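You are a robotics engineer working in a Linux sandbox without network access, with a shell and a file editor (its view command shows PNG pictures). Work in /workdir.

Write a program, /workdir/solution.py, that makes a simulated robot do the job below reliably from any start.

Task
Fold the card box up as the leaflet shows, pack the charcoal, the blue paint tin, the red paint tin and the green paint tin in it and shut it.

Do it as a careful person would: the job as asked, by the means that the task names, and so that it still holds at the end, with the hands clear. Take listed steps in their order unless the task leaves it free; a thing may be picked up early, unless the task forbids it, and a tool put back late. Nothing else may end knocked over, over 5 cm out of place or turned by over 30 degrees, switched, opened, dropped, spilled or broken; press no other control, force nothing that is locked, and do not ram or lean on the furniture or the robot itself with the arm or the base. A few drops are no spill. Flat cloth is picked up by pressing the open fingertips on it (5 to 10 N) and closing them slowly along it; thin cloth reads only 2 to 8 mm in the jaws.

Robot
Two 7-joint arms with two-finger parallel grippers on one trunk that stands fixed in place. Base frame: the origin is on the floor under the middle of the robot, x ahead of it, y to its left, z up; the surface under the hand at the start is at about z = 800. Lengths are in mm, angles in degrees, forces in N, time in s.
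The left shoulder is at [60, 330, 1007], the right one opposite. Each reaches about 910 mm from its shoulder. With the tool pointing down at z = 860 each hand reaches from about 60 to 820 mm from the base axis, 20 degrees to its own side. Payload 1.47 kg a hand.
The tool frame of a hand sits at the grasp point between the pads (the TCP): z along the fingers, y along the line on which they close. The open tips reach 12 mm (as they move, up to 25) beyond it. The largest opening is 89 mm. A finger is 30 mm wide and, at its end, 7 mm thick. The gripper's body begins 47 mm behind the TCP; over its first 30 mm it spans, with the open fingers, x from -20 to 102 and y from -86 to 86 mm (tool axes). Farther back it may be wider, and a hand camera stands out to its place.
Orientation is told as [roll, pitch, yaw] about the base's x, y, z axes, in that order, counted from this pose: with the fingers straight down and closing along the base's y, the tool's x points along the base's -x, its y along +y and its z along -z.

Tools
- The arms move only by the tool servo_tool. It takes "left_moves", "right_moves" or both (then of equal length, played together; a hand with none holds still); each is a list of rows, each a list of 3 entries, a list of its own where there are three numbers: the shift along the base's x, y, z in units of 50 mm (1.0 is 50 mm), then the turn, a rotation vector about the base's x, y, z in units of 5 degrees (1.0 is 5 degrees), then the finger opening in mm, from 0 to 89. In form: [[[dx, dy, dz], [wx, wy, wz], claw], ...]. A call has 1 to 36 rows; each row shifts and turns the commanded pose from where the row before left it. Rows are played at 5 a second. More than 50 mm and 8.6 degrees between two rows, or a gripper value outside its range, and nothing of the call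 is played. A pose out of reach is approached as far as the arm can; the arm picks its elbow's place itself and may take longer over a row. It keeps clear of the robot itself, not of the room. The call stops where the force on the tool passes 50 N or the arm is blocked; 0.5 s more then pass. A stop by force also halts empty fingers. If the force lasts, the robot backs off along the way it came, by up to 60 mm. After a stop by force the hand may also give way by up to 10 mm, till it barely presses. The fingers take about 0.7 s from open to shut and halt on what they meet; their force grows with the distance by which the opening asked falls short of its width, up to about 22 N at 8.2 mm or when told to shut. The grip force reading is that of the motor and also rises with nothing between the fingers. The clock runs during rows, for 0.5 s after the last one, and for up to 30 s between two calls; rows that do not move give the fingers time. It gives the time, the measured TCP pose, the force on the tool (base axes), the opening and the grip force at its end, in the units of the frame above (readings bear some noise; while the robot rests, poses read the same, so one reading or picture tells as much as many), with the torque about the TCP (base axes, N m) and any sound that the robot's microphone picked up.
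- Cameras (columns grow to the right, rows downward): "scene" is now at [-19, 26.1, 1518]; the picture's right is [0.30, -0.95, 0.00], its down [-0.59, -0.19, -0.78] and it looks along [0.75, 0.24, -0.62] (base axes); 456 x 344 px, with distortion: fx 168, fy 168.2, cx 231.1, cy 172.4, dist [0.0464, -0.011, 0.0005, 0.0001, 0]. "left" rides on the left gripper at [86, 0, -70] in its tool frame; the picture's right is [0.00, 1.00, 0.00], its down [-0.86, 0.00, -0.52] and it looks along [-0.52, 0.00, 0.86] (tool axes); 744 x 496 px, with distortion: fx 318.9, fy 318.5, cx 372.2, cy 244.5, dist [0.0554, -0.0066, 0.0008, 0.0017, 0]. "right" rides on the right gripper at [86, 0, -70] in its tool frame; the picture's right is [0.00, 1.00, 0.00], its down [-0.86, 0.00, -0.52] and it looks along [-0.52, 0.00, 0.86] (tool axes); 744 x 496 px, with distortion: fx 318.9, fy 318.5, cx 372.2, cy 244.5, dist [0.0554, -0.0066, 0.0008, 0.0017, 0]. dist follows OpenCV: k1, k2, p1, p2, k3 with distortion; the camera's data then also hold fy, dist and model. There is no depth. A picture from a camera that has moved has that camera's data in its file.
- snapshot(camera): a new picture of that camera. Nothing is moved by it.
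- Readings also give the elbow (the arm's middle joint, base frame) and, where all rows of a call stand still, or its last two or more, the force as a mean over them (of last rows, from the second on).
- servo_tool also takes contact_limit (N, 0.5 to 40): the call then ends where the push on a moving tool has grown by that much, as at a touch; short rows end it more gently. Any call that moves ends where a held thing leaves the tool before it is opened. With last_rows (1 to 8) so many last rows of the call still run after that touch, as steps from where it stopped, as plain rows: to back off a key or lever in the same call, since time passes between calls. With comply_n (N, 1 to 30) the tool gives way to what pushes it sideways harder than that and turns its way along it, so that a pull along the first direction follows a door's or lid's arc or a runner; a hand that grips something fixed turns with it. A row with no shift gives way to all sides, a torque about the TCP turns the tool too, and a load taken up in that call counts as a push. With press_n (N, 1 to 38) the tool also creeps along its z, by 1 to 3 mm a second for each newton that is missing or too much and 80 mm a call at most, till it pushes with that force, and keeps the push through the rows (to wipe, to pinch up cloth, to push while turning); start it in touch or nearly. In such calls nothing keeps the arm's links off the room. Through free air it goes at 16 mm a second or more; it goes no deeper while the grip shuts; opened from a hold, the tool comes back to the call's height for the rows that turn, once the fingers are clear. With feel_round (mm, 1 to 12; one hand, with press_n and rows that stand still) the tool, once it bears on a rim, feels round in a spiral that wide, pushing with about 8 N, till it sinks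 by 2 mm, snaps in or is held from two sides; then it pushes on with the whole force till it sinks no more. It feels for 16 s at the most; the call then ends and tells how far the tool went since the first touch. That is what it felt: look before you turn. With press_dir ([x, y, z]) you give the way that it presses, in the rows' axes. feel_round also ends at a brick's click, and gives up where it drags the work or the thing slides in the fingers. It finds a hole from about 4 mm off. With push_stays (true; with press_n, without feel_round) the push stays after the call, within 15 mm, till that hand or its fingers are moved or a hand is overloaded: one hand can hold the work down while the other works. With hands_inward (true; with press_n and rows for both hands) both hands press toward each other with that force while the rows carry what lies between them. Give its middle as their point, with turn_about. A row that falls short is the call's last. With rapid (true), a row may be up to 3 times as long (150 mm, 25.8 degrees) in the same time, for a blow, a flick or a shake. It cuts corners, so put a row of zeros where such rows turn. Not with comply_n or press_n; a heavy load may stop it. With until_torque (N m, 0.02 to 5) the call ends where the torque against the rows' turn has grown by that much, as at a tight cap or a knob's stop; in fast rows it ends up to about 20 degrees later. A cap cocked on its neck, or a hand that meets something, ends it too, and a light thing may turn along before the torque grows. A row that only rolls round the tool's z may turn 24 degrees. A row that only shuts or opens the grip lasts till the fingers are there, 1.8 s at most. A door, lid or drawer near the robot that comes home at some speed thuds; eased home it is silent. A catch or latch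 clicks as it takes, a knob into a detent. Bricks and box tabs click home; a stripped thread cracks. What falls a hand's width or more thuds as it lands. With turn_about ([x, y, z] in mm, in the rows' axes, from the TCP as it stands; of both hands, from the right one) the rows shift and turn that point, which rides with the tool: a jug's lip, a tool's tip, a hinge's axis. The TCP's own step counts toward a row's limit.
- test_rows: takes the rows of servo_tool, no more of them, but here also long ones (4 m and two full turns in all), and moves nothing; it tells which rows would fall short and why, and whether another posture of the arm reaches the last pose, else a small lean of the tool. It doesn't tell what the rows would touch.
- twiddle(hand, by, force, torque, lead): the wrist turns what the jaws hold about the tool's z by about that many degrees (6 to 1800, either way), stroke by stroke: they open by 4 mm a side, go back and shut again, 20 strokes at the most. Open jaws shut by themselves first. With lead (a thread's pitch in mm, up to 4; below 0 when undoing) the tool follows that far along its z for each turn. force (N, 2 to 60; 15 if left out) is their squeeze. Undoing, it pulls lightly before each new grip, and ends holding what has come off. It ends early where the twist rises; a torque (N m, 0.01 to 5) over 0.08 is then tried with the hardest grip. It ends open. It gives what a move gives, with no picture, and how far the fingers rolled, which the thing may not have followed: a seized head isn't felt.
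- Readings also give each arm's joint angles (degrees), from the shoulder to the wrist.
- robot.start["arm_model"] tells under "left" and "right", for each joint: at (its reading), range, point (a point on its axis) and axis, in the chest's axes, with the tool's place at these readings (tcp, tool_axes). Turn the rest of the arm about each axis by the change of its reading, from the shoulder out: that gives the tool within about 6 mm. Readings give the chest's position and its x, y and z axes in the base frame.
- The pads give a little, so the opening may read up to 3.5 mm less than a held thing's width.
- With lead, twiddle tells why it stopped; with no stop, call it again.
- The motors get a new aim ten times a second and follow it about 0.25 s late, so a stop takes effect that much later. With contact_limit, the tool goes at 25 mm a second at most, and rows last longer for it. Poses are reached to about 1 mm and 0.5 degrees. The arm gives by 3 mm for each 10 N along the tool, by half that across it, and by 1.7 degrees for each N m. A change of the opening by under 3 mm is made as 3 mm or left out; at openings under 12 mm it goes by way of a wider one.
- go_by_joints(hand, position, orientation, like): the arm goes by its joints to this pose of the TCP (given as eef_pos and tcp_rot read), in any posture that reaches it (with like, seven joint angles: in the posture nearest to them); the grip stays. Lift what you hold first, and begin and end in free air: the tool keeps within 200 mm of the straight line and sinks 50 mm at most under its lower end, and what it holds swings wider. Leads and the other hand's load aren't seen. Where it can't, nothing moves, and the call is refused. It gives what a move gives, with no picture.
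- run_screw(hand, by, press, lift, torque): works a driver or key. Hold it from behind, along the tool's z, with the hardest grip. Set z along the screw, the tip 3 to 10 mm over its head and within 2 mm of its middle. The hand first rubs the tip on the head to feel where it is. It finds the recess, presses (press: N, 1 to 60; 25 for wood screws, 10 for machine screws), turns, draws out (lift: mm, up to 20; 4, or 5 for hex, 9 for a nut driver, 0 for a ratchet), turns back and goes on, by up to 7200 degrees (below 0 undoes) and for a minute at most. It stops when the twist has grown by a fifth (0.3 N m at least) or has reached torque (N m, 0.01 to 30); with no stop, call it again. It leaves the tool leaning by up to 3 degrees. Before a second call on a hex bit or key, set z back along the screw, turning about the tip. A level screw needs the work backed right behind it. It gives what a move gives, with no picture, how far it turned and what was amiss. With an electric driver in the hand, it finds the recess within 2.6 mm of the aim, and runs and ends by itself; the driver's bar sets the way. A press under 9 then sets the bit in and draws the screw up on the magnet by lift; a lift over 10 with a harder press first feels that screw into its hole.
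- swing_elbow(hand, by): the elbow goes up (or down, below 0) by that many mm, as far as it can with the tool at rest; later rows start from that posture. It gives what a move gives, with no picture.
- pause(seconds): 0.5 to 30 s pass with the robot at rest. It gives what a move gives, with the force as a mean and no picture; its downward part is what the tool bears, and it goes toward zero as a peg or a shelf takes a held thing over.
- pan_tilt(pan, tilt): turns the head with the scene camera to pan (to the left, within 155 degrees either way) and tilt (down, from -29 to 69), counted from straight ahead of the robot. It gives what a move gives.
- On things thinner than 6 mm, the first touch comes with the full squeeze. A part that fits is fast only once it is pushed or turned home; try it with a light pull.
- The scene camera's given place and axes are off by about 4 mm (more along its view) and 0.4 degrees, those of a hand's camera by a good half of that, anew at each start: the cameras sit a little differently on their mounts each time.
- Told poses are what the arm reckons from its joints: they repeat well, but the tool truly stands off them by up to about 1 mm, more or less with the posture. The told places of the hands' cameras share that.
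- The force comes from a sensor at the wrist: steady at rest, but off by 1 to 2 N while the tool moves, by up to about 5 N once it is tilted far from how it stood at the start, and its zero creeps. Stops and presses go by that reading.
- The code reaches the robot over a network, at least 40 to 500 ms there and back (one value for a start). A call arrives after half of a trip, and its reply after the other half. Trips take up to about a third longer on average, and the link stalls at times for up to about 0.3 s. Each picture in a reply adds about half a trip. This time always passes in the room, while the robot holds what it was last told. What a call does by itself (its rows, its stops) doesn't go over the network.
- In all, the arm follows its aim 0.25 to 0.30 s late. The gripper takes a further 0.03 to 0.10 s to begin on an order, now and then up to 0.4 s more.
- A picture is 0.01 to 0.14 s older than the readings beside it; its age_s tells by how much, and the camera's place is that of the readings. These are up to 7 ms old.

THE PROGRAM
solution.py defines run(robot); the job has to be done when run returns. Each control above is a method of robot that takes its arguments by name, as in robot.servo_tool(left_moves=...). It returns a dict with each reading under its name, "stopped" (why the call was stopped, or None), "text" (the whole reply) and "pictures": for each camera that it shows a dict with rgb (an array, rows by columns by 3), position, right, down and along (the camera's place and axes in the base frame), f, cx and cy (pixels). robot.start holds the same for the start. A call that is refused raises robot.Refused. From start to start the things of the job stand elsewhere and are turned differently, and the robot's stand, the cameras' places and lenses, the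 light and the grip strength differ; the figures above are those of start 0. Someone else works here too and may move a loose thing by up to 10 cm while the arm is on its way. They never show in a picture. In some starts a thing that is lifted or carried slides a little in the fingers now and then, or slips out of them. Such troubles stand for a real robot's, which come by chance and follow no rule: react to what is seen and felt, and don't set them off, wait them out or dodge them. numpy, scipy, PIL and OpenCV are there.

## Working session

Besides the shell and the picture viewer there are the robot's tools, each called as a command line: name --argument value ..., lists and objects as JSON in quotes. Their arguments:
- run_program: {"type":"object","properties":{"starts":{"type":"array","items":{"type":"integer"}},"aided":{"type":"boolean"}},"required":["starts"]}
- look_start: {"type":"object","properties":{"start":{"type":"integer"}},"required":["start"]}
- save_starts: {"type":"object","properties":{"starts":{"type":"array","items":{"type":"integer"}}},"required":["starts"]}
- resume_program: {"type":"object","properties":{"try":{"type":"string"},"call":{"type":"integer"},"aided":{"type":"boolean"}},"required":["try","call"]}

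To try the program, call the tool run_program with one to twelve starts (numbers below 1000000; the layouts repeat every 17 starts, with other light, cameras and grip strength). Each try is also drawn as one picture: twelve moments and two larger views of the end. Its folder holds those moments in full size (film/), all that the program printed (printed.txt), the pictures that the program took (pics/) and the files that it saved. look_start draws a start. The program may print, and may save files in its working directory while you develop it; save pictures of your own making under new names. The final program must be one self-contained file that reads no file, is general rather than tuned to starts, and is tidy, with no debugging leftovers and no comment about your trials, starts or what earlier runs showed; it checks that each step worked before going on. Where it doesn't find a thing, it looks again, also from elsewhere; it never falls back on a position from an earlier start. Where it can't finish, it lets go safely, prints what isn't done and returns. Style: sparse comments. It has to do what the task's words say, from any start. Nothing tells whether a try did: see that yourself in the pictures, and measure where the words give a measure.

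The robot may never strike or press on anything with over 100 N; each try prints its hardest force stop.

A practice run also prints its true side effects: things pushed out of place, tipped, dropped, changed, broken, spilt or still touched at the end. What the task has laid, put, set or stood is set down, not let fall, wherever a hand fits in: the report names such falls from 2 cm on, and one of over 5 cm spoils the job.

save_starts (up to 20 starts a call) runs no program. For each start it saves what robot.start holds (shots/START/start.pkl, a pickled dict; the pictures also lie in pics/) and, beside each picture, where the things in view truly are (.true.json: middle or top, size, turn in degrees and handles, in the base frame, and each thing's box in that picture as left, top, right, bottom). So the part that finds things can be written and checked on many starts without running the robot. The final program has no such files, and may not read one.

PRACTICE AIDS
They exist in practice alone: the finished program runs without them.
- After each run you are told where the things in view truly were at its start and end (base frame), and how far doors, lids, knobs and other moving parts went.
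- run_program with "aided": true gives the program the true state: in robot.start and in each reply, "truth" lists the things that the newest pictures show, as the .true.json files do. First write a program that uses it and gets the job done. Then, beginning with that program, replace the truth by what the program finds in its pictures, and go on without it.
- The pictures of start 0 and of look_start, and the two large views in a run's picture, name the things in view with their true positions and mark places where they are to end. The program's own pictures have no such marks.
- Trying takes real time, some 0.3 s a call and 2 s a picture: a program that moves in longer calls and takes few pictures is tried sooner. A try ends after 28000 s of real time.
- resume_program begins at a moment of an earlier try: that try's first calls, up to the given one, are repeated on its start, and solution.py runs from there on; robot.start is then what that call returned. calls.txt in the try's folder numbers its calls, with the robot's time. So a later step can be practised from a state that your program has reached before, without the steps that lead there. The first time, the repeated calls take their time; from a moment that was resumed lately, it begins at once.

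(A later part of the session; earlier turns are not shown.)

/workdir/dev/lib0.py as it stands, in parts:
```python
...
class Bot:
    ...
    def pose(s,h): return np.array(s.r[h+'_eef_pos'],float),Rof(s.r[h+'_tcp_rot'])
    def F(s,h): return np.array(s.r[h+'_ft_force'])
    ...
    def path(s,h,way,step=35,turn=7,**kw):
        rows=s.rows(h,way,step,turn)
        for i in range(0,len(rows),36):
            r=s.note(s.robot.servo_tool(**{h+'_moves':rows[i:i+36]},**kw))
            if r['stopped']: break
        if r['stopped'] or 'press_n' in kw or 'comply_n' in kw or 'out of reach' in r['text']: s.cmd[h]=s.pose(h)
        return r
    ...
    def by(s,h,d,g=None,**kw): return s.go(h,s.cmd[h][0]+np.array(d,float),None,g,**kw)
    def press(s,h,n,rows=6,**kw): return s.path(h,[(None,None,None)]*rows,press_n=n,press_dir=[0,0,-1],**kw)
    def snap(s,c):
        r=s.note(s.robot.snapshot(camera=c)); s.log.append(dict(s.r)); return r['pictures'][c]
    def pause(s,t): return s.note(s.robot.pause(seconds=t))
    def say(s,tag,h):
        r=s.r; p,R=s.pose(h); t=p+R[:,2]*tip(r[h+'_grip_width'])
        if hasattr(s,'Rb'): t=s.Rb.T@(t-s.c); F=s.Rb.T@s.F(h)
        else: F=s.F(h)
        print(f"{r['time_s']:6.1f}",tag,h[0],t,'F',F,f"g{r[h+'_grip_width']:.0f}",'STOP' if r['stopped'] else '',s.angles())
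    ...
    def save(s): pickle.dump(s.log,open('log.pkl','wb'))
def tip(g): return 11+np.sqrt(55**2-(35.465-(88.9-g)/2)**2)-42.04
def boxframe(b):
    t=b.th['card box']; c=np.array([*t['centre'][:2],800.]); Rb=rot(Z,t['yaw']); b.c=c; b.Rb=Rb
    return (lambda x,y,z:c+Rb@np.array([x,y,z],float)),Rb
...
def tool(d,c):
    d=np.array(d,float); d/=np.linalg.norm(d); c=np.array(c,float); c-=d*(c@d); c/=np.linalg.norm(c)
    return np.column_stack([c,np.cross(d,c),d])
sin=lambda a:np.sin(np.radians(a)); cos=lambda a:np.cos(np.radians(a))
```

View /workdir/dev/a.png

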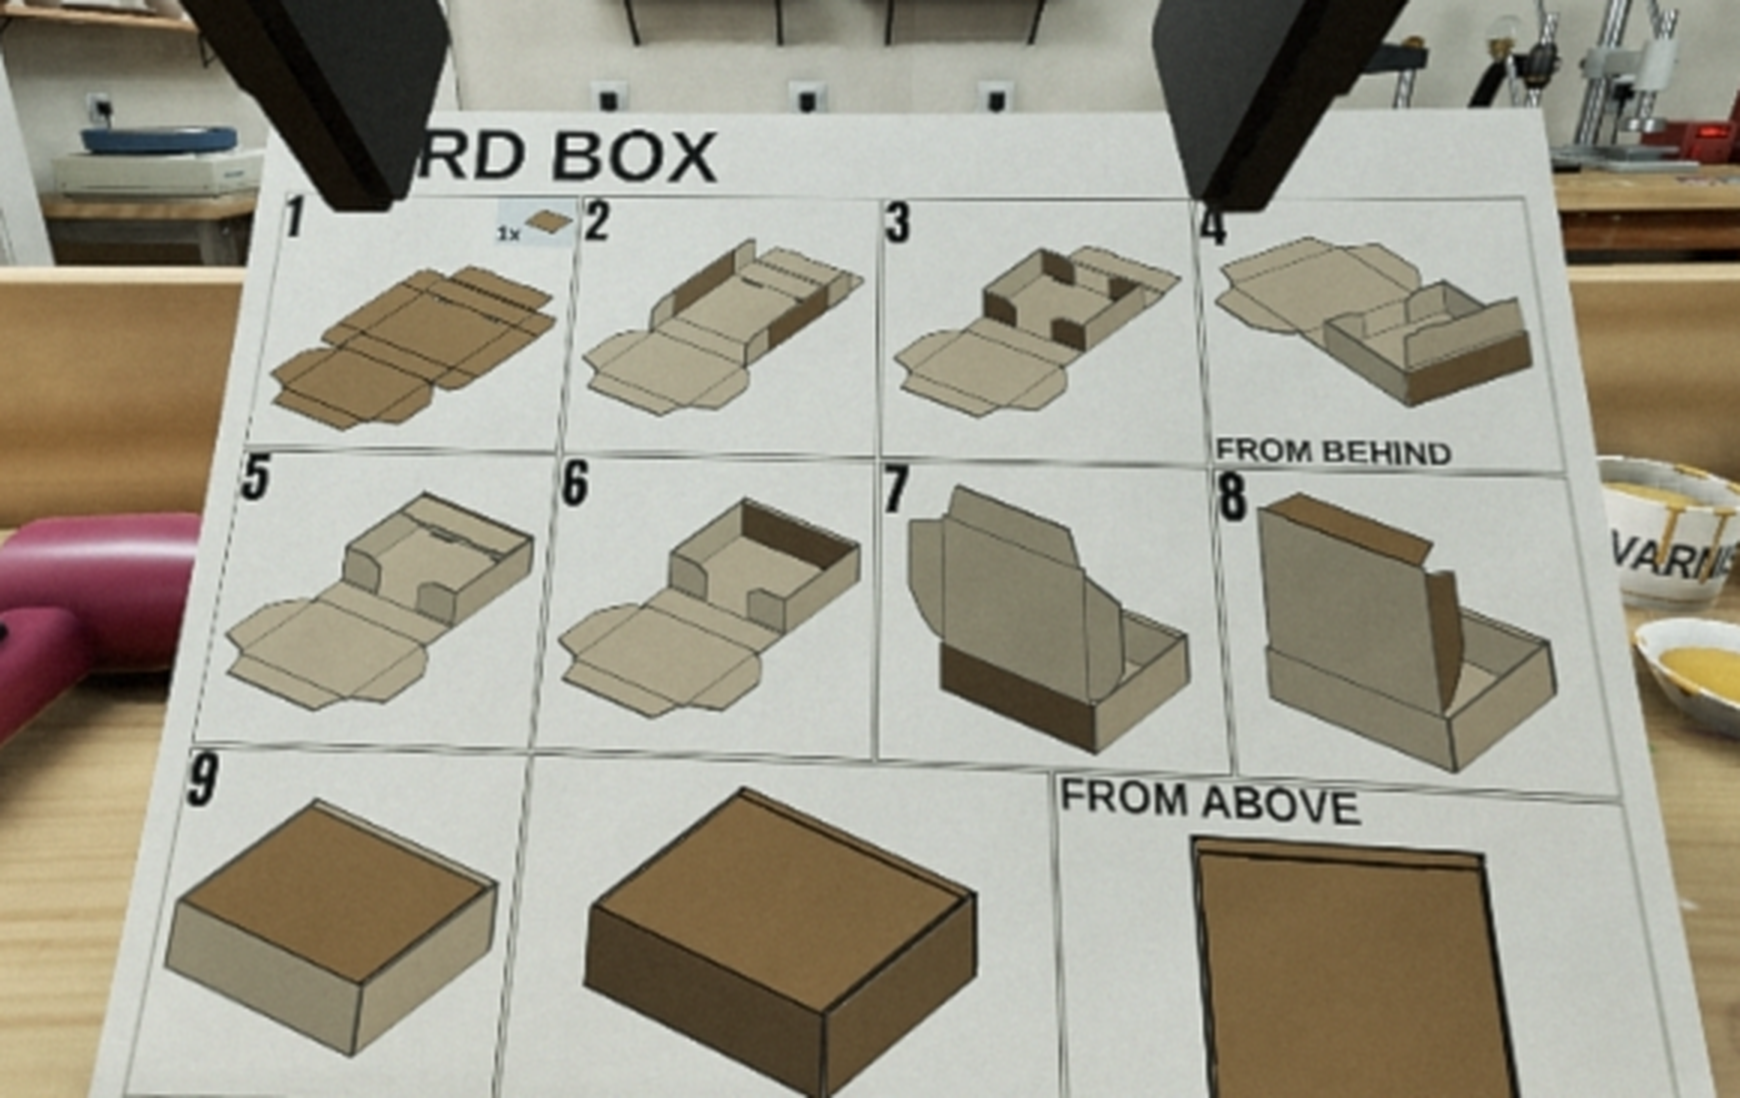

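```bash
cd /workdir; cat > dev/ops.py <<'EOF'
SHOULDER={'left':np.array([60.,330]),'right':np.array([60.,-330])}
wrap=lambda a:(a+180)%360-180
bearing=lambda v:np.degrees(np.arctan2(v[1],v[0]))
def split(R):
    n=np.cross(-Z,R[:,2]); a=np.arctan2(np.linalg.norm(n),-R[2,2]); sw=n/max(np.linalg.norm(n),1e-9)*a
    return sw,bearing(Rot.from_rotvec(-sw).apply(R[:,0]))
def join(sw,az): return Rot.from_rotvec(sw).as_matrix()@tool(-Z,[cos(az),sin(az),0])
class Job(Bot):
    def __init__(s,robot):
        super().__init__(robot)
        s.locate()
    def locate(s):
        if 'card box' not in s.now: print('box not in truth')
        s.B,_=boxframe(s)
    def W(s,p,R,g=0,off=0):
        # box-frame fingertip point -> waypoint; off: the point's place along the closing axis
        return (s.c+s.Rb@(np.array(p,float)-R[:,2]*tip(g)-R[:,1]*off),s.Rb@R,g)
    def fly(s,h,w,zmin=None):
        p,R,g=w; p0,Ra=s.cmd[h]; way=[]
        if zmin is not None and p0[2]<zmin: p0=np.r_[p0[:2],zmin]; way=[(p0,None,None)]
        (s0,a0),(s1,a1)=split(Ra),split(R); b0,b1=bearing(p0[:2]-SHOULDER[h]),bearing(p[:2]-SHOULDER[h])
        j7=s.r[h+'_joint angles'][6]*(1 if h=='left' else -1)
        turn=wrap(a1-b1)-(j7+wrap(a0-b0-j7))+wrap(b1-b0)
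        n=int(max(1,np.ceil(np.linalg.norm(p-p0)/45),np.ceil(np.hypot(turn,np.degrees(np.linalg.norm(s1-s0)))/7.5)))
        r=s.path(h,way+[(p0+(p-p0)*k,join(s0+(s1-s0)*k,a0+turn*k),g) for k in np.arange(1,n+1)/n],step=46,turn=8.5)
        if r['stopped'] or 'out of reach' in r['text']: s.say('FLY',h); raise RuntimeError(r['text'][:400])
        return r
    def hold(s,h,x,y,cam=1,n=28):
        e=1 if h=='right' else -1
        R=tool([0,e*sin(35),-cos(35)],[cam,0,0])
        s.fly(h,s.W([x,y-e*20,130],R),950)
        s.path(h,[s.W([x,y,40],R),s.W([x,y,9],R)],step=25)
        s.press(h,n,6,push_stays=True); s.say('hold',h); s.locate()
        print(s.r[h+'_joint angles'])
    def lift(s,h,edge,u,L,R,force,top):
        # edge: point on the free edge; u: direction to the crease
        edge=np.array(edge,float); u=np.array(u,float); o=edge-u*14
        s.fly(h,s.W(o+[0,0,110],R),930)
        s.path(h,[s.W(o+[0,0,30],R),s.W(o+[0,0,6],R)],step=25)
        s.by(h,[0,0,-12],contact_limit=2,step=2); s.say('table',h)
        s.by(h,[0,0,-0.5])
        s.by(h,s.Rb@u*16,contact_limit=4,step=2); s.say('edge',h)
        d=list(s.Rb@u); p0=s.cmd[h][0]
        arc=lambda t:s.Rb@(u*L*(1-cos(t))+Z*(L-2)*sin(t))
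        s.path(h,[(None,None,None)]*3+[(p0+arc(t),None,None) for t in np.arange(4,top+1,4)],press_n=force,press_dir=d); s.say('lifted',h)
        s.pause(2)
        s.by(h,-s.Rb@u*35,step=12); s.say('off',h); s.cmd[h]=s.pose(h)
    def side(s,sx,over=135):
        h='left'; R=tool(-Z,Y); u=-sx*X
        s.lift(h,[sx*142.5,15,0],u,51,R,15,44)
        P=lambda x,z:s.W([sx*(x+6),25,z],R)
        arc=lambda t,r=38:P(91.5+r*cos(t)+1.5*sin(t),1.5+r*sin(t)-1.5*cos(t))
        s.path(h,[P(160,30),P(156,5),P(146,5)],step=15)
        s.path(h,[P(137,12),P(125,23),P(110,31)]+[arc(t) for t in np.r_[np.arange(90,over,6),over]],step=6); s.say('over',h)
        s.pause(8); s.say('held',h)
        s.path(h,[arc(120,40),arc(100,42),P(125,42),P(125,110)],step=20); s.say('side',h); s.locate()
    def ear(s,h,sx,sy,over=147):
        R=tool(-Z,[0,sy,0]); e=-sx*np.sign(R[0,1]); z=14
        P=lambda x,y,g,z=z:s.W([sx*x,sy*y,z],R,g,e*g/2)     # middle of the inner pad
        s.fly(h,P(135,112,70,110),930)
        gend=3+58*sin(over)
        s.path(h,[P(130,112,70,40),P(130,112,70)],step=25)
        s.path(h,[P(100,116,70),P(80,112,70),P(66,100,70),P(56,85,70),P(50,65,60),P(48,45,50),P(50,35,44),P(93.5-gend,35,gend)],step=8); s.say('ear',h)
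        s.pause(8); s.say('held',h)
        s.path(h,[P(50,40,60),P(45,65,70),P(48,90,70),P(60,108,70),P(60,108,70,110)],step=15); s.say('ear',h); s.locate()
EOF
cat > dev/e4.py <<'EOF'
def run(robot):
    b=Job(robot)
    b.fly('left',b.W([50,120,250],tool(-Z,Y)))
    b.hold('right',0,-40)
    b.side(1); b.side(-1)
    b.ear('left',1,1); b.ear('left',-1,1)
    b.fly('left',b.W([0,150,250],tool(-Z,Y)))
    b.save()
EOF
cat > dev/mk.sh <<'EOF'
cd /workdir; cat dev/lib0.py dev/ops.py dev/$1.py > solution.py
EOF
sh dev/mk.sh e4
```

```text
(no output)
```

run_program --starts '[5]' --aided true

```text
start 5: the program ran to its end; ended at 131 s after 39 calls; force stops 0; side effects: paint parcel is still touched; picture: runs/015_start5/film.png
truly, at the start (base frame, mm): card box middle [488.0, 195.0, 801.0], turned -1.0 degrees; charcoal middle [533.0, -293.0, 819.0], turned -12.0 degrees; card box inside top [488.0, 197.0, 803.0], turned -1.0 degrees; blue paint tin middle [551.0, -91.0, 819.0], turned -25.0 degrees; red paint tin middle [602.0, -169.0, 819.0], turned -10.0 degrees; green paint tin middle [519.0, -211.0, 819.0], turned 5.0 degrees; card box left side middle [371.0, 198.0, 801.0], turned to 0.0 degrees (shut 90.0, open 0.0); card box left front ear middle [368.0, 90.0, 801.0], turned to -0.0 degrees (shut 90.0, open 0.0); goods board middle [559.0, -197.0, 804.0], turned -15.0 degrees; card box front wall middle [485.0, 88.0, 801.0], turned to -0.0 degrees (shut 90.0, open 0.0); card box wall top middle [485.0, 59.0, 801.0], turned to -0.0 degrees (shut 90.0, open 0.0); card box left back ear middle [374.0, 305.0, 801.0], turned to 0.0 degrees (shut 90.0, open 0.0); card box inner wall middle [484.0, 31.0, 801.0], turned to -0.0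 degrees (shut 90.0, open 0.0); card box back wall middle [491.0, 302.0, 801.0], turned to -0.0 degrees (shut 90.0, open 0.0); card box right side middle [605.0, 192.0, 801.0], turned to 0.0 degrees (shut 90.0, open 0.0); card box right front ear middle [602.0, 85.0, 801.0], turned to -0.0 degrees (shut 90.0, open 0.0)
truly, at the end (base frame, mm): card box middle [495.0, 199.0, 801.0], turned -1.0 degrees; charcoal middle [533.0, -293.0, 819.0], turned -12.0 degrees; card box inside top [495.0, 201.0, 803.0], turned -1.0 degrees; blue paint tin middle [551.0, -91.0, 819.0], turned -25.0 degrees; red paint tin middle [602.0, -169.0, 819.0], turned -10.0 degrees; green paint tin middle [519.0, -211.0, 819.0], turned 5.0 degrees; card box front wall middle [492.0, 92.0, 802.0], turned to 0.0 degrees (shut 90.0, open 0.0); card box wall top middle [492.0, 63.0, 802.0], turned to -0.0 degrees (shut 90.0, open 0.0); card box right front ear middle [589.0, 89.0, 826.0], turned to 0.0 degrees (shut 90.0, open 0.0); card box right side middle [592.0, 197.0, 827.0], turned to 77.7 degrees (shut 90.0, open 0.0); card box inner wall middle [491.0, 35.0, 802.0], turned to -0.0 degrees (shut 90.0, open 0.0); card box left front ear middle [375.0, 94.0, 802.0], turned to 0.0 degrees (shut 90.0, open 0.0); card box left side middle [378.0, 202.0, 802.0], turned to 0.1 degrees (shut 90.0, open 0.0); card box right back ear middle [566.0, 277.0, 833.0], turned to 87.9 degrees (shut 90.0, open 0.0); card box back wall middle [497.0, 306.0, 801.0], turned to 0.0 degrees (shut 90.0, open 0.0); card box left back ear middle [380.0, 309.0, 802.0], turned to 0.0 degrees (shut 90.0, open 0.0)
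truly, parts that move: card box left side turns from 90 (shut) to 0 (open) degrees: 0 at the start, 0 to 0.1 on the way, 0.1 at the end; card box left front ear turns from 90 (shut) to 0 (open) degrees: -0 at the start, -0 to -0 on the way, 0 at the end; card box front wall turns from 90 (shut) to 0 (open) degrees: -0 at the start, -0 to -0 on the way, 0 at the end; card box wall top turns from 90 (shut) to 0 (open) degrees: -0 at the start, -0 to -0 on the way, -0 at the end; card box left back ear turns from 90 (shut) to 0 (open) degrees: 0 at the start, 0 to 0 on the way, 0 at the end; card box inner wall turns from 90 (shut) to 0 (open) degrees: -0 at the start, -0 to -0 on the way, -0 at the end; card box back wall turns from 90 (shut) to 0 (open) degrees: -0 at the start, -0 to -0 on the way, 0 at the end; card box right side turns from 90 (shut) to 0 (open) degrees: 0 at the start, 0 to 132.1 on the way, 77.7 at the end
  17.4 hold r [  1.1 -38.3   5. ] F [-8.8 -7.8 27.8] g0   box 490 197 801 -1 t0
[67.0, 35.0, -28.1, 104.8, 75.9, 40.0, -12.6]
  22.7 table l [157.5  15.   -0. ] F [-0.1  0.6  1.4] g0 STOP  box 490 197 801 -1 t0
  25.6 edge l [148.6  14.6  -0.1] F [0.2 0.5 1.5] g0 STOP  box 490 197 801 -1 t0
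  29.1 lifted l [128.9  17.1  37.8] F [8.6 2.5 3.5] g0  rs=48 box 489 198 801 0 t0
  33.0 off l [158.3  14.7  32.9] F [0. 0. 0.] g0  rs=23 box 489 198 801 0 t0
  39.1 over l [72.6 25.1 30.9] F [1.8 1.  2.2] g0  rs=131 box 489 198 801 0 t0
  47.8 held l [72.3 25.2 30.4] F [1.5 1.4 1.6] g0  rs=132 box 489 198 801 0 t0
  50.8 side l [132.1  25.9 110. ] F [ 0.3  0.3 -0.1] g0  rs=78 box 489 198 801 0 t0
  56.3 table l [-155.5   14.9    0.8] F [0.2 0.2 0.1] g0 STOP rs=78 box 490 198 801 0 t0
  58.6 edge l [-154.6   15.1    0.6] F [-2.7  1.7  4.1] g0 STOP rs=78 box 490 198 801 0 t0
  62.1 lifted l [-86.   15.1  34.3] F [-0.1  0.2 -0.3] g0  rs=78 box 495 199 801 -1 t0
  66.8 off l [-121.5   15.    35.4] F [ 0.1  0.2 -0.5] g0  rs=78 box 495 199 801 -1 t0
  73.5 over l [-71.7  24.9  29.1] F [-0.6  0.   0.3] g0  rs=78 box 495 199 801 -1 t0
  82.2 held l [-72.   24.9  29. ] F [-0.2  0.2  0. ] g0  rs=78 box 495 199 801 -1 t0
  84.4 side l [-131.4   25.2  109.6] F [-0.1  0.2 -0.4] g0  rs=78 box 495 199 801 -1 t0
  94.3 ear l [76.3 36.1 14.2] F [ 0.2 -1.4 -0.4] g35  rbe=148 rs=88 box 495 199 801 -1 t0
 103.0 held l [76.2 36.3 14.2] F [ 0.2 -0.4  0.1] g35  rbe=148 rs=88 box 495 199 801 -1 t0
 107.2 ear l [ 94.7 108.8 109.2] F [-0.2 -0.  -0.4] g70  rbe=88 rs=78 box 495 199 801 -1 t0
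 117.6 ear l [-76.1  34.9  13.4] F [-0.1  0.2 -0.2] g34  rbe=88 rs=78 box 495 199 801 -1 t0
 126.2 held l [-76.   34.9  13.5] F [-0.2 -0.2 -0.2] g34  rbe=88 rs=78 box 495 199 801 -1 t0
 129.7 ear l [-95.6 108.2 109.3] F [-0.1 -0.1 -0.4] g70  rbe=88 rs=78 box 495 199 801 -1 t0
```

```bash
cd /workdir; python3 - <<'EOF'
s=open('dev/ops.py').read()
a=s.index("    def hold(s"); b=s.index("    def side(s")
s=s[:a]+'''    def hold(s,h,x,y,cam=1,n=32):
        e=1 if h=='right' else -1
        R=tool([0,e*sin(35),-cos(35)],[cam,0,0])
        s.fly(h,s.W([x,y-e*20,130],R),950)
        s.path(h,[s.W([x,y,40],R),s.W([x,y,9],R)],step=25)
        s.press(h,n,8,push_stays=True,comply_n=2); s.say('hold',h); s.locate()
    def lift(s,h,edge,u,L,R,force,top):
        # edge: point on the free edge; u: direction to the crease
        edge=np.array(edge,float); u=np.array(u,float); o=edge-u*11
        s.fly(h,s.W(o+[0,0,110],R),930)
        s.path(h,[s.W(o+[0,0,30],R),s.W(o+[0,0,5],R)],step=25)
        s.by(h,[0,0,-10],contact_limit=2,step=1.5); s.say('table',h)
        d=list(s.Rb@u)
        s.path(h,[(None,None,None)]*6,press_n=force,press_dir=d,push_stays=True); s.say('edge',h)
        p0=s.cmd[h][0]
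        arc=lambda t:s.Rb@(u*L*(1-cos(t))+Z*(L-2)*sin(t))
        s.path(h,[(None,None,None)]*2+[(p0+arc(t),None,None) for t in np.arange(4,top+1,4)],press_n=force,press_dir=d); s.say('lifted',h)
        s.pause(2)
        s.by(h,-s.Rb@u*35,step=12); s.say('off',h); s.cmd[h]=s.pose(h); s.locate()
'''+s[b:]
open('dev/ops.py','w').write(s)
EOF
cat > dev/e4.py <<'EOF'
def run(robot):
    b=Job(robot)
    b.fly('left',b.W([50,120,250],tool(-Z,Y)))
    b.hold('right',0,-40)
    b.side(1); b.say('R','right'); b.side(-1); b.say('R','right')
    b.ear('left',1,1); b.ear('left',-1,1)
    b.fly('left',b.W([0,150,250],tool(-Z,Y)))
    b.by('right',[0,-30,130])
    b.fly('right',b.W([0,-220,200],tool(-Z,-Y)))
    b.hold('left',0,50)
    b.ear('right',1,-1); b.ear('right',-1,-1)
    b.fly('right',b.W([0,-220,170],tool(-Z,X),89)); b.snap('right')
    b.save()
EOF
sh dev/mk.sh e4
```

```text
(no output)
```

run_program --starts '[5]' --aided true

```text
start 5: the program ran to its end; ended at 189 s after 54 calls; force stops 1, the hardest at 52 N; side effects: paint parcel is still touched; picture: runs/016_start5/film.png
truly, at the start (base frame, mm): card box middle [488.0, 195.0, 801.0], turned -1.0 degrees; charcoal middle [533.0, -293.0, 819.0], turned -12.0 degrees; card box inside top [488.0, 197.0, 803.0], turned -1.0 degrees; blue paint tin middle [551.0, -91.0, 819.0], turned -25.0 degrees; red paint tin middle [602.0, -169.0, 819.0], turned -10.0 degrees; green paint tin middle [519.0, -211.0, 819.0], turned 5.0 degrees; card box left side middle [371.0, 198.0, 801.0], turned to 0.0 degrees (shut 90.0, open 0.0); card box left front ear middle [368.0, 90.0, 801.0], turned to -0.0 degrees (shut 90.0, open 0.0); goods board middle [559.0, -197.0, 804.0],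 turned -15.0 degrees; card box front wall middle [485.0, 88.0, 801.0], turned to -0.0 degrees (shut 90.0, open 0.0); card box wall top middle [485.0, 59.0, 801.0], turned to -0.0 degrees (shut 90.0, open 0.0); card box left back ear middle [374.0, 305.0, 801.0], turned to 0.0 degrees (shut 90.0, open 0.0); card box inner wall middle [484.0, 31.0, 801.0], turned to -0.0 degrees (shut 90.0, open 0.0); card box back wall middle [491.0, 302.0, 801.0], turned to -0.0 degrees (shut 90.0, open 0.0); card box right side middle [605.0, 192.0, 801.0], turned to 0.0 degrees (shut 90.0, open 0.0); card box right front ear middle [602.0, 85.0, 801.0], turned to -0.0 degrees (shut 90.0, open 0.0)
truly, at the end (base frame, mm): card box middle [465.0, 222.0, 801.0], turned -6.0 degrees; charcoal middle [533.0, -293.0, 819.0], turned -12.0 degrees; card box inside top [465.0, 224.0, 803.0], turned -6.0 degrees; blue paint tin middle [551.0, -91.0, 819.0], turned -25.0 degrees; red paint tin middle [602.0, -169.0, 819.0], turned -10.0 degrees; green paint tin middle [519.0, -211.0, 819.0], turned 5.0 degrees; card box back wall middle [476.0, 329.0, 801.0], turned to 0.0 degrees (shut 90.0, open 0.0); card box right side middle [581.0, 211.0, 804.0], turned to 5.1 degrees (shut 90.0, open 0.0); card box right back ear middle [592.0, 317.0, 804.0], turned to -0.1 degrees (shut 90.0, open 0.0); card box left side middle [348.0, 234.0, 802.0], turned to 0.3 degrees (shut 90.0, open 0.0); card box left back ear middle [359.0, 340.0, 802.0], turned to 0.2 degrees (shut 90.0, open 0.0); card box lid middle [486.0, 431.0, 801.0], turned to -0.0 degrees (shut 90.0, open 0.0); card box front wall middle [454.0, 116.0, 802.0], turned to 0.2 degrees (shut 90.0, open 0.0); card box right lid wing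 middle [593.0, 423.0, 802.0], turned to 0.1 degrees (shut 90.0, open 0.0); card box inner wall middle [448.0, 59.0, 802.0], turned to 0.2 degrees (shut 90.0, open 0.0); card box right front ear middle [570.0, 104.0, 804.0], turned to -0.2 degrees (shut 90.0, open 0.0)
truly, parts that move: card box left side turns from 90 (shut) to 0 (open) degrees: 0 at the start, 0 to 0.3 on the way, 0.3 at the end; card box left front ear turns from 90 (shut) to 0 (open) degrees: -0 at the start, -0 to 0.2 on the way, 0.2 at the end; card box front wall turns from 90 (shut) to 0 (open) degrees: -0 at the start, -0 to 0.2 on the way, 0.2 at the end; card box wall top turns from 90 (shut) to 0 (open) degrees: -0 at the start, -0 to 0.3 on the way, 0.3 at the end; card box left back ear turns from 90 (shut) to 0 (open) degrees: 0 at the start, 0 to 0.2 on the way, 0.2 at the end; card box inner wall turns from 90 (shut) to 0 (open) degrees: -0 at the start, -0 to 0.2 on the way, 0.2 at the end; card box back wall turns from 90 (shut) to 0 (open) degrees: -0 at the start, -0 to -0 on the way, 0 at the end; card box right side turns from 90 (shut) to 0 (open) degrees: 0 at the start, 0 to 6 on the way, 5.1 at the end
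 -39.2   5.3] F [-2.1 -0.8 30. ] g0   box 490 196 801 -1 t0
  24.2 table l [154.2  15.2   0.1] F [0.2 0.  0. ] g0 STOP  box 490 196 801 -1 t0
  26.1 edge l [144.8  17.1   4.1] F [13.1  0.3 -0.3] g0  rs=4 box 488 197 801 -1 t0
  29.4 lifted l [100.9  15.1  33.7] F [-0.1  0.1 -0.2] g0  rs=6 box 487 197 801 -1 t0
  33.4 off l [135.9  15.1  33.7] F [-0.1  0.3  0.2] g0  rs=6 box 487 197 801 -1 t0
  40.5 over l [72.5 24.8 28.9] F [-0.   0.1  0. ] g0  rs=6 box 488 197 801 -1 t0
  49.2 held l [72.6 24.9 29.1] F [0.2 0.  0.1] g0  rs=6 box 488 197 801 -1 t0
  51.5 side l [131.5  25.  109.3] F [ 0.1  0.  -0.4] g0  rs=6 box 488 197 801 -1 t0
  51.5 R r [ -0.  -40.8   5. ] F [-3.1 -1.4 31.4] g0  rs=6 box 488 197 801 -1 t0
  57.6 table l [-151.8   14.7    0.6] F [-0.1 -0.4  1.1] g0 STOP rs=6 box 488 197 801 -1 t0
  59.5 edge l [-146.9   16.1    0.6] F [-14.6   0.6   7.4] g0  rs=6 box 489 197 801 -1 t0
  62.7 lifted l [-98.3  15.6  34.5] F [-0.   0.3  0. ] g0  rs=6 box 493 196 801 -2 t0
  66.7 off l [-134.    15.4   34.1] F [-0.1  0.3  0.3] g0  rs=6 box 493 196 801 -2 t0
  73.8 over l [-72.4  25.8  30. ] F [-0.2  0.3 -0.1] g0  rs=6 box 493 196 801 -2 t0
  82.4 held l [-72.5  25.9  29.8] F [-0.1  0.3  0. ] g0  rs=6 box 493 196 801 -2 t0
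  84.7 side l [-132.1   25.3  110.4] F [-0.4 -0.  -0.2] g0  rs=6 box 493 196 801 -2 t0
  84.7 R r [ -1.2 -40.6   5.2] F [ 1.1 -0.6 30.2] g0  rs=6 box 493 196 801 -2 t0
  93.7 ear l [75.3 35.5 14.6] F [-0.   0.2  0. ] g35  rs=6 box 493 196 801 -2 t0
 102.3 held l [75.3 35.6 14.8] F [-0.1  0.1 -0.3] g35  rs=6 box 493 196 801 -2 t0
 105.8 ear l [ 93.4 109.2 110.6] F [-0.3  0.3 -0.3] g70  rs=6 box 493 196 801 -2 t0
 116.2 ear l [-77.1  35.4  15.2] F [-0.1  0.3 -0.2] g35  rs=6 box 493 196 801 -2 t0
 124.8 held l [-77.1  35.3  15.2] F [-0.3  0.1  0. ] g35  rs=6 box 493 196 801 -2 t0
 128.3 ear l [-96.1 108.3 111.2] F [ 0.  -0.1 -0.1] g70  rs=6 box 493 196 801 -2 t0
 142.9 hold l [-0.7 49.9  4.6] F [-2.9 -0.8 32.5] g0  rs=6 box 488 190 801 -2 t0
 152.0 ear r [ 93.  -74.5   3.6] F [-0.2  1.5  4.6] g45 STOP rs=2 box 465 222 801 -6 t0
 160.6 held r [ 92.5 -74.6   2.8] F [-0.5  1.1  4.9] g44  rs=2 box 465 222 801 -6 t0
 164.5 ear r [  94.3 -109.9  106.3] F [ 0.1  0.2 -0.2] g70  rs=5 box 465 223 801 -6 t0
 173.5 ear r [-75.6 -37.5   9.8] F [0.1 0.  0.1] g34  rs=5 box 465 222 801 -6 t0
 182.2 held r [-75.8 -37.3   9.9] F [ 0.  -0.1  0.3] g34  rs=5 box 465 222 801 -6 t0
 185.6 ear r [ -94.9 -110.6  105.5] F [0.1 0.3 0.1] g70  rs=5 box 465 222 801 -6 t0
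```

```bash
cd /workdir; cut -c1-150 runs/016_start5/calls.txt | sed -n '1,14p;38,50p'; python3 - <<'EOF'
s=open('dev/ops.py').read()
a=s.index("    def lift(s"); b=s.index("    def side(s")
s=s[:a]+'''    def lift(s,h,edge,u,L,R,force,top,g=0,still=8,da=4):
        # edge: point on the free edge; u: direction to the crease
        edge=np.array(edge,float); u=np.array(u,float); o=edge-u*(11 if g==0 else 5); off=-np.sign(R[:,1]@u)*g/2
        W=lambda z:s.W(o+[0,0,z],R,g,off)
        s.fly(h,W(110),930)
        s.path(h,[W(30),W(5)],step=25)
        s.by(h,[0,0,-10],contact_limit=2,step=1.5); s.say('table',h)
        d=list(s.Rb@u)
        p0=s.cmd[h][0]
        arc=lambda t:s.Rb@(u*L*(1-cos(t))+Z*(L-2)*sin(t))
        s.path(h,[(None,None,None)]*still+[(p0+arc(t),None,None) for t in np.arange(da,top+1,da)],press_n=force,press_dir=d); s.say('lifted',h)
        s.pause(2)
        s.by(h,-s.Rb@u*35,step=12); s.say('off',h); s.cmd[h]=s.pose(h); s.locate()
'''+s[b:]
open('dev/ops.py','w').write(s)
EOF
cat > dev/e5.py <<'EOF'
def run(robot):
    b=Job(robot)
    for sx in (-1,1):
        b.lift('left',[sx*142.5,15,0],-sx*X,51,tool(-Z,Y),15,44)
EOF
sh dev/mk.sh e5
```

```text
1 7.8 s servo_tool
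2 13.6 s servo_tool
3 15.5 s servo_tool
4 17.8 s servo_tool
5 20.2 s servo_tool
6 22.0 s servo_tool
7 24.2 s servo_tool
8 26.1 s servo_tool
9 29.4 s servo_tool
10 32.0 s pause
11 33.4 s servo_tool
12 35.9 s servo_tool
13 40.5 s servo_tool
14 49.2 s pause
38 131.2 s servo_tool
39 134.7 s servo_tool
40 138.0 s servo_tool
41 140.6 s servo_tool
42 142.9 s servo_tool
43 145.6 s servo_tool
44 147.3 s servo_tool
45 152.0 s servo_tool
46 160.6 s pause
47 164.5 s servo_tool
48 166.8 s servo_tool
49 168.4 s servo_tool
50 173.5 s servo_tool
```

resume_program --try "runs/016_start5" --call 4 --aided true

```text
start 5: the program ran to its end; ended at 47 s after 12 calls; force stops 0; side effects: paint parcel is still touched; picture: runs/017_start5/film.png
truly, at the start (base frame, mm): card box middle [488.0, 195.0, 801.0], turned -1.0 degrees; charcoal middle [533.0, -293.0, 819.0], turned -12.0 degrees; card box inside top [488.0, 197.0, 803.0], turned -1.0 degrees; blue paint tin middle [551.0, -91.0, 819.0], turned -25.0 degrees; red paint tin middle [602.0, -169.0, 819.0], turned -10.0 degrees; green paint tin middle [519.0, -211.0, 819.0], turned 5.0 degrees; card box left side middle [371.0, 198.0, 801.0], turned to 0.0 degrees (shut 90.0, open 0.0); card box left front ear middle [368.0, 90.0, 801.0], turned to -0.0 degrees (shut 90.0, open 0.0); goods board middle [559.0, -197.0, 804.0], turned -15.0 degrees; card box front wall middle [485.0, 88.0, 801.0], turned to -0.0 degrees (shut 90.0, open 0.0); card box wall top middle [485.0, 59.0, 801.0], turned to -0.0 degrees (shut 90.0, open 0.0); card box left back ear middle [374.0, 305.0, 801.0], turned to 0.0 degrees (shut 90.0, open 0.0); card box inner wall middle [484.0, 31.0, 801.0], turned to -0.0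 degrees (shut 90.0, open 0.0); card box back wall middle [491.0, 302.0, 801.0], turned to -0.0 degrees (shut 90.0, open 0.0); card box right side middle [605.0, 192.0, 801.0], turned to 0.0 degrees (shut 90.0, open 0.0); card box right front ear middle [602.0, 85.0, 801.0], turned to -0.0 degrees (shut 90.0, open 0.0)
truly, at the end (base frame, mm): card box middle [487.0, 197.0, 801.0], turned 0.0 degrees; charcoal middle [533.0, -293.0, 819.0], turned -12.0 degrees; card box inside top [487.0, 199.0, 803.0], turned 0.0 degrees; blue paint tin middle [551.0, -91.0, 819.0], turned -25.0 degrees; red paint tin middle [602.0, -169.0, 819.0], turned -10.0 degrees; green paint tin middle [519.0, -211.0, 819.0], turned 5.0 degrees; card box front wall middle [487.0, 90.0, 802.0], turned to 0.0 degrees (shut 90.0, open 0.0); card box right side middle [602.0, 196.0, 812.0], turned to 23.6 degrees (shut 90.0, open 0.0); card box wall top middle [486.0, 61.0, 802.0], turned to -0.0 degrees (shut 90.0, open 0.0); card box inner wall middle [486.0, 32.0, 802.0], turned to -0.0 degrees (shut 90.0, open 0.0); card box right back ear middle [603.0, 303.0, 812.0], turned to 0.0 degrees (shut 90.0, open 0.0); card box right front ear middle [601.0, 88.0, 812.0], turned to 0.0 degrees (shut 90.0, open 0.0); card box left front ear middle [370.0, 90.0, 802.0], turned to 0.1 degrees (shut 90.0, open 0.0); card box left side middle [370.0, 198.0, 802.0], turned to 0.0 degrees (shut 90.0, open 0.0); card box back wall middle [488.0, 304.0, 802.0], turned to 0.0 degrees (shut 90.0, open 0.0); card box left back ear middle [371.0, 304.0, 802.0], turned to 0.1 degrees (shut 90.0, open 0.0)
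truly, parts that move: card box left side turns from 90 (shut) to 0 (open) degrees: 0 at the start, 0 to 0 on the way, 0 at the end; card box left front ear turns from 90 (shut) to 0 (open) degrees: -0 at the start, -0 to 0.1 on the way, 0.1 at the end; card box front wall turns from 90 (shut) to 0 (open) degrees: -0 at the start, -0 to -0 on the way, 0 at the end; card box wall top turns from 90 (shut) to 0 (open) degrees: -0 at the start, -0 to -0 on the way, -0 at the end; card box left back ear turns from 90 (shut) to 0 (open) degrees: 0 at the start, 0 to 0.1 on the way, 0.1 at the end; card box inner wall turns from 90 (shut) to 0 (open) degrees: -0 at the start, -0 to -0 on the way, -0 at the end; card box back wall turns from 90 (shut) to 0 (open) degrees: -0 at the start, -0 to -0 on the way, 0 at the end; card box right side turns from 90 (shut) to 0 (open) degrees: 0 at the start, 0 to 49.5 on the way, 23.6 at the end
  23.8 table l [-152.1   15.4    0.8] F [-0.3  0.1  0.1] g0 STOP  box 490 197 801 -1 t0
  28.2 lifted l [-57.5  15.9  34.7] F [-0.3  0.3 -0.1] g0   box 490 197 801 -1 t0
  32.2 off l [-93.   15.9  34.4] F [0.3 0.2 0. ] g0   box 490 197 801 -1 t0
  38.9 table l [152.7  14.8  -0. ] F [-0.3 -0.  -0.1] g0 STOP  box 490 197 801 -1 t0
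  43.4 lifted l [126.3  16.5  38.9] F [7.9 2.  3.1] g0  rs=49 box 487 197 801 0 t0
  47.3 off l [155.1  14.8  34. ] F [-0.3  0.1  0. ] g0  rs=24 box 487 197 801 0 t0
```

```bash
cd /workdir; cat > dev/e5.py <<'EOF'
def run(robot):
    b=Job(robot); h='left'; R=tool(-Z,Y)
    for sx in (-1,1):
        u=-sx*X; o=np.array([sx*(142.5+9),15,0])
        b.fly(h,b.W(o+[0,0,110],R),930); b.path(h,[b.W(o+[0,0,30],R),b.W(o+[0,0,5],R)],step=25); b.say('above',h)
        b.by(h,[0,0,-10],contact_limit=2,step=1.5); b.say('table',h); print(b.r['text'][:300])
        for i in range(6):
            b.by(h,u*2); b.pause(0.5); b.say('push',h); print('      ',b.r['left_tcp_rot'],b.r['left_torque'])
        b.snap(h)
        for i in range(6):
            b.by(h,Z*2+u*0.2); b.pause(0.5); b.say('up',h); print('      ',b.r['left_tcp_rot'],b.r['left_torque'])
        b.snap(h)
        b.by(h,-u*20)
EOF
sh dev/mk.sh e5
```

```text
(no output)
```

resume_program --try "runs/016_start5" --call 4 --aided true

```text
start 5: the program ran to its end; ended at 83 s after 60 calls; force stops 0; side effects: paint parcel is still touched; picture: runs/018_start5/film.png
truly, at the start (base frame, mm): card box middle [488.0, 195.0, 801.0], turned -1.0 degrees; charcoal middle [533.0, -293.0, 819.0], turned -12.0 degrees; card box inside top [488.0, 197.0, 803.0], turned -1.0 degrees; blue paint tin middle [551.0, -91.0, 819.0], turned -25.0 degrees; red paint tin middle [602.0, -169.0, 819.0], turned -10.0 degrees; green paint tin middle [519.0, -211.0, 819.0], turned 5.0 degrees; card box left side middle [371.0, 198.0, 801.0], turned to 0.0 degrees (shut 90.0, open 0.0); card box left front ear middle [368.0, 90.0, 801.0], turned to -0.0 degrees (shut 90.0, open 0.0); goods board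 middle [559.0, -197.0, 804.0], turned -15.0 degrees; card box front wall middle [485.0, 88.0, 801.0], turned to -0.0 degrees (shut 90.0, open 0.0); card box wall top middle [485.0, 59.0, 801.0], turned to -0.0 degrees (shut 90.0, open 0.0); card box left back ear middle [374.0, 305.0, 801.0], turned to 0.0 degrees (shut 90.0, open 0.0); card box inner wall middle [484.0, 31.0, 801.0], turned to -0.0 degrees (shut 90.0, open 0.0); card box back wall middle [491.0, 302.0, 801.0], turned to -0.0 degrees (shut 90.0, open 0.0); card box right side middle [605.0, 192.0, 801.0], turned to 0.0 degrees (shut 90.0, open 0.0); card box right front ear middle [602.0, 85.0, 801.0], turned to -0.0 degrees (shut 90.0, open 0.0)
truly, at the end (base frame, mm): card box middle [493.0, 196.0, 801.0], turned -2.0 degrees; charcoal middle [533.0, -293.0, 819.0], turned -12.0 degrees; card box inside top [493.0, 198.0, 803.0], turned -2.0 degrees; green paint tin middle [519.0, -211.0, 819.0], turned 5.0 degrees; card box right side middle [611.0, 192.0, 801.0], turned to 0.0 degrees (shut 90.0, open 0.0); card box front wall middle [489.0, 89.0, 802.0], turned to 0.0 degrees (shut 90.0, open 0.0); card box wall top middle [488.0, 60.0, 802.0], turned to -0.0 degrees (shut 90.0, open 0.0); card box right back ear middle [614.0, 298.0, 802.0], turned to 0.0 degrees (shut 90.0, open 0.0); card box inner wall middle [487.0, 32.0, 802.0], turned to -0.0 degrees (shut 90.0, open 0.0); card box left front ear middle [372.0, 93.0, 802.0], turned to 0.0 degrees (shut 90.0, open 0.0); card box left side middle [376.0, 201.0, 801.0], turned to 0.0 degrees (shut 90.0, open 0.0); card box right front ear middle [606.0, 84.0, 802.0], turned to 0.0 degrees (shut 90.0, open 0.0); card box back wall middle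 [498.0, 303.0, 801.0], turned to 0.0 degrees (shut 90.0, open 0.0); card box left back ear middle [381.0, 307.0, 802.0], turned to 0.0 degrees (shut 90.0, open 0.0); card box right lid wing middle [608.0, 404.0, 802.0], turned to 0.0 degrees (shut 90.0, open 0.0); box leaflet middle [810.0, 396.0, 933.0], turned -89.0 degrees
truly, parts that move: card box left side turns from 90 (shut) to 0 (open) degrees: 0 at the start, 0 to 8.7 on the way, 0 at the end; card box left front ear turns from 90 (shut) to 0 (open) degrees: -0 at the start, -0 to 0.1 on the way, 0 at the end; card box front wall turns from 90 (shut) to 0 (open) degrees: -0 at the start, -0 to -0 on the way, 0 at the end; card box wall top turns from 90 (shut) to 0 (open) degrees: -0 at the start, -0 to -0 on the way, -0 at the end; card box left back ear turns from 90 (shut) to 0 (open) degrees: 0 at the start, 0 to 0 on the way, 0 at the end; card box inner wall turns from 90 (shut) to 0 (open) degrees: -0 at the start, -0 to -0 on the way, -0 at the end; card box back wall turns from 90 (shut) to 0 (open) degrees: -0 at the start, -0 to -0 on the way, 0 at the end; card box right side turns from 90 (shut) to 0 (open) degrees: 0 at the start, 0 to 0 on the way, 0 at the end
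4, 0.25, -0.03]
  42.4 up l [-144.7   17.4    2.8] F [-11.2   2.2  -0.4] g0  ls=2 box 493 196 801 -2 t0
       [-1.4, 0.4, -91.0] [0.01, 0.22, -0.02]
  44.4 up l [-144.4   17.3    4.8] F [-11.    1.7  -0.9] g0  ls=5 box 493 196 801 -2 t0
       [-1.4, 0.4, -91.0] [0.04, 0.2, -0.03]
  46.5 up l [-144.1   17.4    6.3] F [-10.7   2.   -0.8] g0  ls=6 box 493 196 801 -2 t0
       [-1.4, 0.5, -91.0] [0.01, 0.2, -0.03]
  48.5 up l [-143.7   17.5    8. ] F [-10.7   2.2  -0.9] g0  ls=9 box 493 196 801 -2 t0
       [-1.3, 0.5, -91.0] [0.05, 0.19, -0.03]
  55.5 above l [150.7  15.    5. ] F [-0.1 -0.1 -0.1] g0   box 493 196 801 -2 t0
  57.0 table l [150.4  14.6   2.7] F [ 0.1  0.2 -0.1] g0 STOP  box 493 196 801 -2 t0
time_s: 57.0
left_eef_pos: [640.7, 207.9, 825.9]
left_tcp_rot: [-0.1, 0.1, -91.1]
left_ft_force: [0.1, 0.2, -0.1]
left_torque: [0.0, -0.03, -0.01]
left_grip_width: 0.0
left_gripper_force: 22.9
left_joint angles: [22.0, 33.2, -12.1, 95.8, 8.3, 52.0, 95.6]
left_elbow: [252.9, 264.2, 1224.0]
right_eef_
  59.0 push l [149.2  15.2   2.6] F [0.8 0.5 1.2] g0   box 493 196 801 -2 t0
       [-0.1, 0.1, -91.0] [0.0, -0.01, 0.0]
  61.0 push l [146.8  15.1   2.8] F [0.6 0.2 2.1] g0   box 493 196 801 -2 t0
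       [-0.1, 0.0, -91.0] [-0.04, -0.03, 0.01]
  63.1 push l [145.   15.2   2.6] F [-0.3  0.8  1.5] g0   box 493 196 801 -2 t0
       [-0.1, 0.1, -91.0] [-0.07, 0.03, 0.0]
  65.1 push l [142.6  14.6   2.8] F [0.5 0.1 1.6] g0   box 493 196 801 -2 t0
       [-0.1, 0.0, -91.0] [-0.01, -0.05, 0.0]
  67.1 push l [141.2  14.8   2.8] F [0.3 0.7 1.4] g0   box 493 196 801 -2 t0
       [-0.1, 0.1, -91.0] [-0.05, -0.07, 0.0]
  69.1 push l [139.2  14.5   2.7] F [1.  0.3 1.6] g0   box 493 196 801 -2 t0
       [0.0, 0.0, -91.0] [-0.07, -0.03, 0.01]
  71.5 up l [138.6  15.    4.4] F [0.1 0.2 0. ] g0   box 493 196 801 -2 t0
       [-0.1, 0.1, -91.0] [-0.03, 0.0, -0.01]
  73.6 up l [138.   14.9   6.7] F [-0.1  0.3  0.1] g0   box 493 196 801 -2 t0
       [-0.1, 0.1, -91.0] [-0.04, -0.02, -0.01]
  75.6 up l [137.9  14.5   8.4] F [0.1 0.3 0.1] g0   box 493 196 801 -2 t0
       [-0.1, 0.1, -91.0] [-0.04, 0.0, -0.01]
  77.6 up l [137.9  14.6  10.3] F [-0.1  0.4 -0.3] g0   box 493 196 801 -2 t0
       [-0.1, 0.1, -91.1] [-0.06, -0.02, -0.02]
  79.7 up l [137.5  14.2  12.4] F [-0.3 -0.  -0.1] g0   box 493 196 801 -2 t0
       [-0.1, 0.1, -91.0] [0.01, -0.06, -0.01]
  81.7 up l [137.5  15.   14.4] F [-0.2 -0.1 -0.2] g0   box 493 196 801 -2 t0
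       [-0.1, 0.1, -91.0] [0.02, -0.04, -0.01]
```

```bash
cd /workdir; cat runs/018_start5/printed.txt | cut -c1-220 | head -50
```

```text
  22.1 above l [-150.5   15.5    5.3] F [-0.3  0.1 -0.1] g0   box 490 196 801 -1 t0
  23.9 table l [-150.4   15.2    0.8] F [-0.   0.2  0. ] g0 STOP  box 490 197 801 -1 t0
time_s: 23.9
left_eef_pos: [340.0, 213.8, 824.0]
left_tcp_rot: [-0.2, 0.1, -91.0]
left_ft_force: [0.0, 0.2, 0.0]
left_torque: [-0.03, -0.01, 0.0]
left_grip_width: 0.0
left_gripper_force: 22.7
left_joint angles: [30.7, -17.1, -8.9, 160.9, -4.4, 36.4, 114.8]
left_elbow: [33.0, 355.9, 1301.8]
right_eef
  25.9 push l [-149.5   15.8    0.8] F [-2.7  0.1  1.5] g0   box 490 197 801 -1 t0
       [-0.4, 0.1, -91.0] [0.0, 0.01, -0.01]
  28.0 push l [-149.1   15.8    0.8] F [-5.4 -0.5  2.2] g0   box 490 197 801 -1 t0
       [-0.6, 0.1, -91.0] [-0.01, 0.07, -0.02]
  30.0 push l [-148.7   15.8    0.6] F [-9.4 -1.   4.1] g0   box 490 197 801 -1 t0
       [-0.9, 0.1, -91.1] [-0.06, 0.13, -0.02]
  32.0 push l [-148.2   15.9    0.6] F [-11.6  -1.3   5.7] g0   box 490 197 801 -1 t0
       [-1.1, 0.2, -91.1] [-0.07, 0.21, -0.03]
  34.1 push l [-146.6   16.5    0.7] F [-13.7  -0.2   6.6] g0   box 491 196 801 -2 t0
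       [-1.2, 0.2, -91.2] [-0.09, 0.23, -0.04]
  36.1 push l [-146.    16.6    0.6] F [-16.2   1.5   8.1] g0   box 492 196 801 -2 t0
       [-1.4, 0.2, -91.2] [-0.1, 0.31, -0.04]
  38.4 up l [-144.8   17.     0.6] F [-13.1   1.3   2.5] g0   box 493 196 801 -2 t0
       [-1.3, 0.3, -91.1] [-0.1, 0.23, -0.04]
  40.4 up l [-144.5   17.2    0.7] F [-11.3   0.3  -0.2] g0   box 493 196 801 -2 t0
       [-1.3, 0.3, -91.1] [-0.04, 0.25, -0.03]
  42.4 up l [-144.7   17.4    2.8] F [-11.2   2.2  -0.4] g0  ls=2 box 493 196 801 -2 t0
       [-1.4, 0.4, -91.0] [0.01, 0.22, -0.02]
  44.4 up l [-144.4   17.3    4.8] F [-11.    1.7  -0.9] g0  ls=5 box 493 196 801 -2 t0
       [-1.4, 0.4, -91.0] [0.04, 0.2, -0.03]
  46.5 up l [-144.1   17.4    6.3] F [-10.7   2.   -0.8] g0  ls=6 box 493 196 801 -2 t0
       [-1.4, 0.5, -91.0] [0.01, 0.2, -0.03]
  48.5 up l [-143.7   17.5    8. ] F [-10.7   2.2  -0.9] g0  ls=9 box 493 196 801 -2 t0
       [-1.3, 0.5, -91.0] [0.05, 0.19, -0.03]
  55.5 above l [150.7  15.    5. ] F [-0.1 -0.1 -0.1] g0   box 493 196 801 -2 t0
  57.0 table l [150.4  14.6   2.7] F [ 0.1  0.2 -0.1] g0 STOP  box 493 196 801 -2 t0
time_s: 57.0
left_eef_pos: [640.7, 207.9, 825.9]
left_tcp_rot: [-0.1, 0.1, -91.1]
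left_ft_force: [0.1, 0.2, -0.1]
left_torque: [0.0, -0.03, -0.01]
left_grip_width: 0.0
left_gripper_force: 22.9
left_joint angles: [22.0, 33.2, -12.1, 95.8, 8.3, 52.0, 95.6]
left_elbow: [252.9, 264.2, 1224.0]
right_eef_
  59.0 push l [149.2  15.2   2.6] F [0.8 0.5 1.2] g0   box 493 196 801 -2 t0
       [-0.1, 0.1, -91.0] [0.0, -0.01, 0.0]
```

```bash
cd /workdir; python3 - <<'EOF'
s=open('dev/ops.py').read()
a=s.index("    def lift(s"); b=s.index("    def side(s")
s=s[:a]+'''    def lift(s,h,edge,u,L,R,force,top):
        # edge: point on the free edge; u: direction to the crease
        edge=np.array(edge,float); u=np.array(u,float); o=edge-u*13; U=s.Rb@u
        W=lambda z:s.W(o+[0,0,z],R)
        s.fly(h,W(110),930)
        s.path(h,[W(30),W(5)],step=25); f0=s.F(h)
        s.by(h,[0,0,-10],contact_limit=2,step=1.5); s.say('table',h)
        s.by(h,[0,0,-1.2]); s.say('down',h)
        s.by(h,U*9,step=3)
        for i in range(6):
            f=s.F(h)-f0; s.say('edge',h)
            miss=force+f@U+0.3*max(f[2],0)
            if miss<1.5: break
            s.by(h,U*min(4,max(1,miss/2.2))+Z*min(0,f[2]-1)*0.1,step=2)
        p0=s.cmd[h][0]; r=L-(p0-s.pose(h)[0])@U; dz=max(f[2],0)*0.3
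        s.path(h,[(p0+U*r*(1-cos(t))+Z*(dz+r*sin(t)),None,None) for t in np.linspace(0,top,13)[1:]]); s.say('lifted',h)
        s.pause(2)
        s.by(h,-U*35,step=12); s.say('off',h); s.locate()
'''+s[b:]
open('dev/ops.py','w').write(s)
EOF
cat > dev/e5.py <<'EOF'
def run(robot):
    b=Job(robot)
    b.side(-1); b.say('R','right'); b.side(1); b.say('R','right')
    b.ear('left',1,1); b.ear('left',-1,1)
    b.fly('left',b.W([0,150,250],tool(-Z,Y)))
    b.by('right',[0,-30,130])
    b.fly('right',b.W([0,-220,200],tool(-Z,X)))
    b.hold('left',0,50)
EOF
sh dev/mk.sh e5
```

```text
(no output)
```

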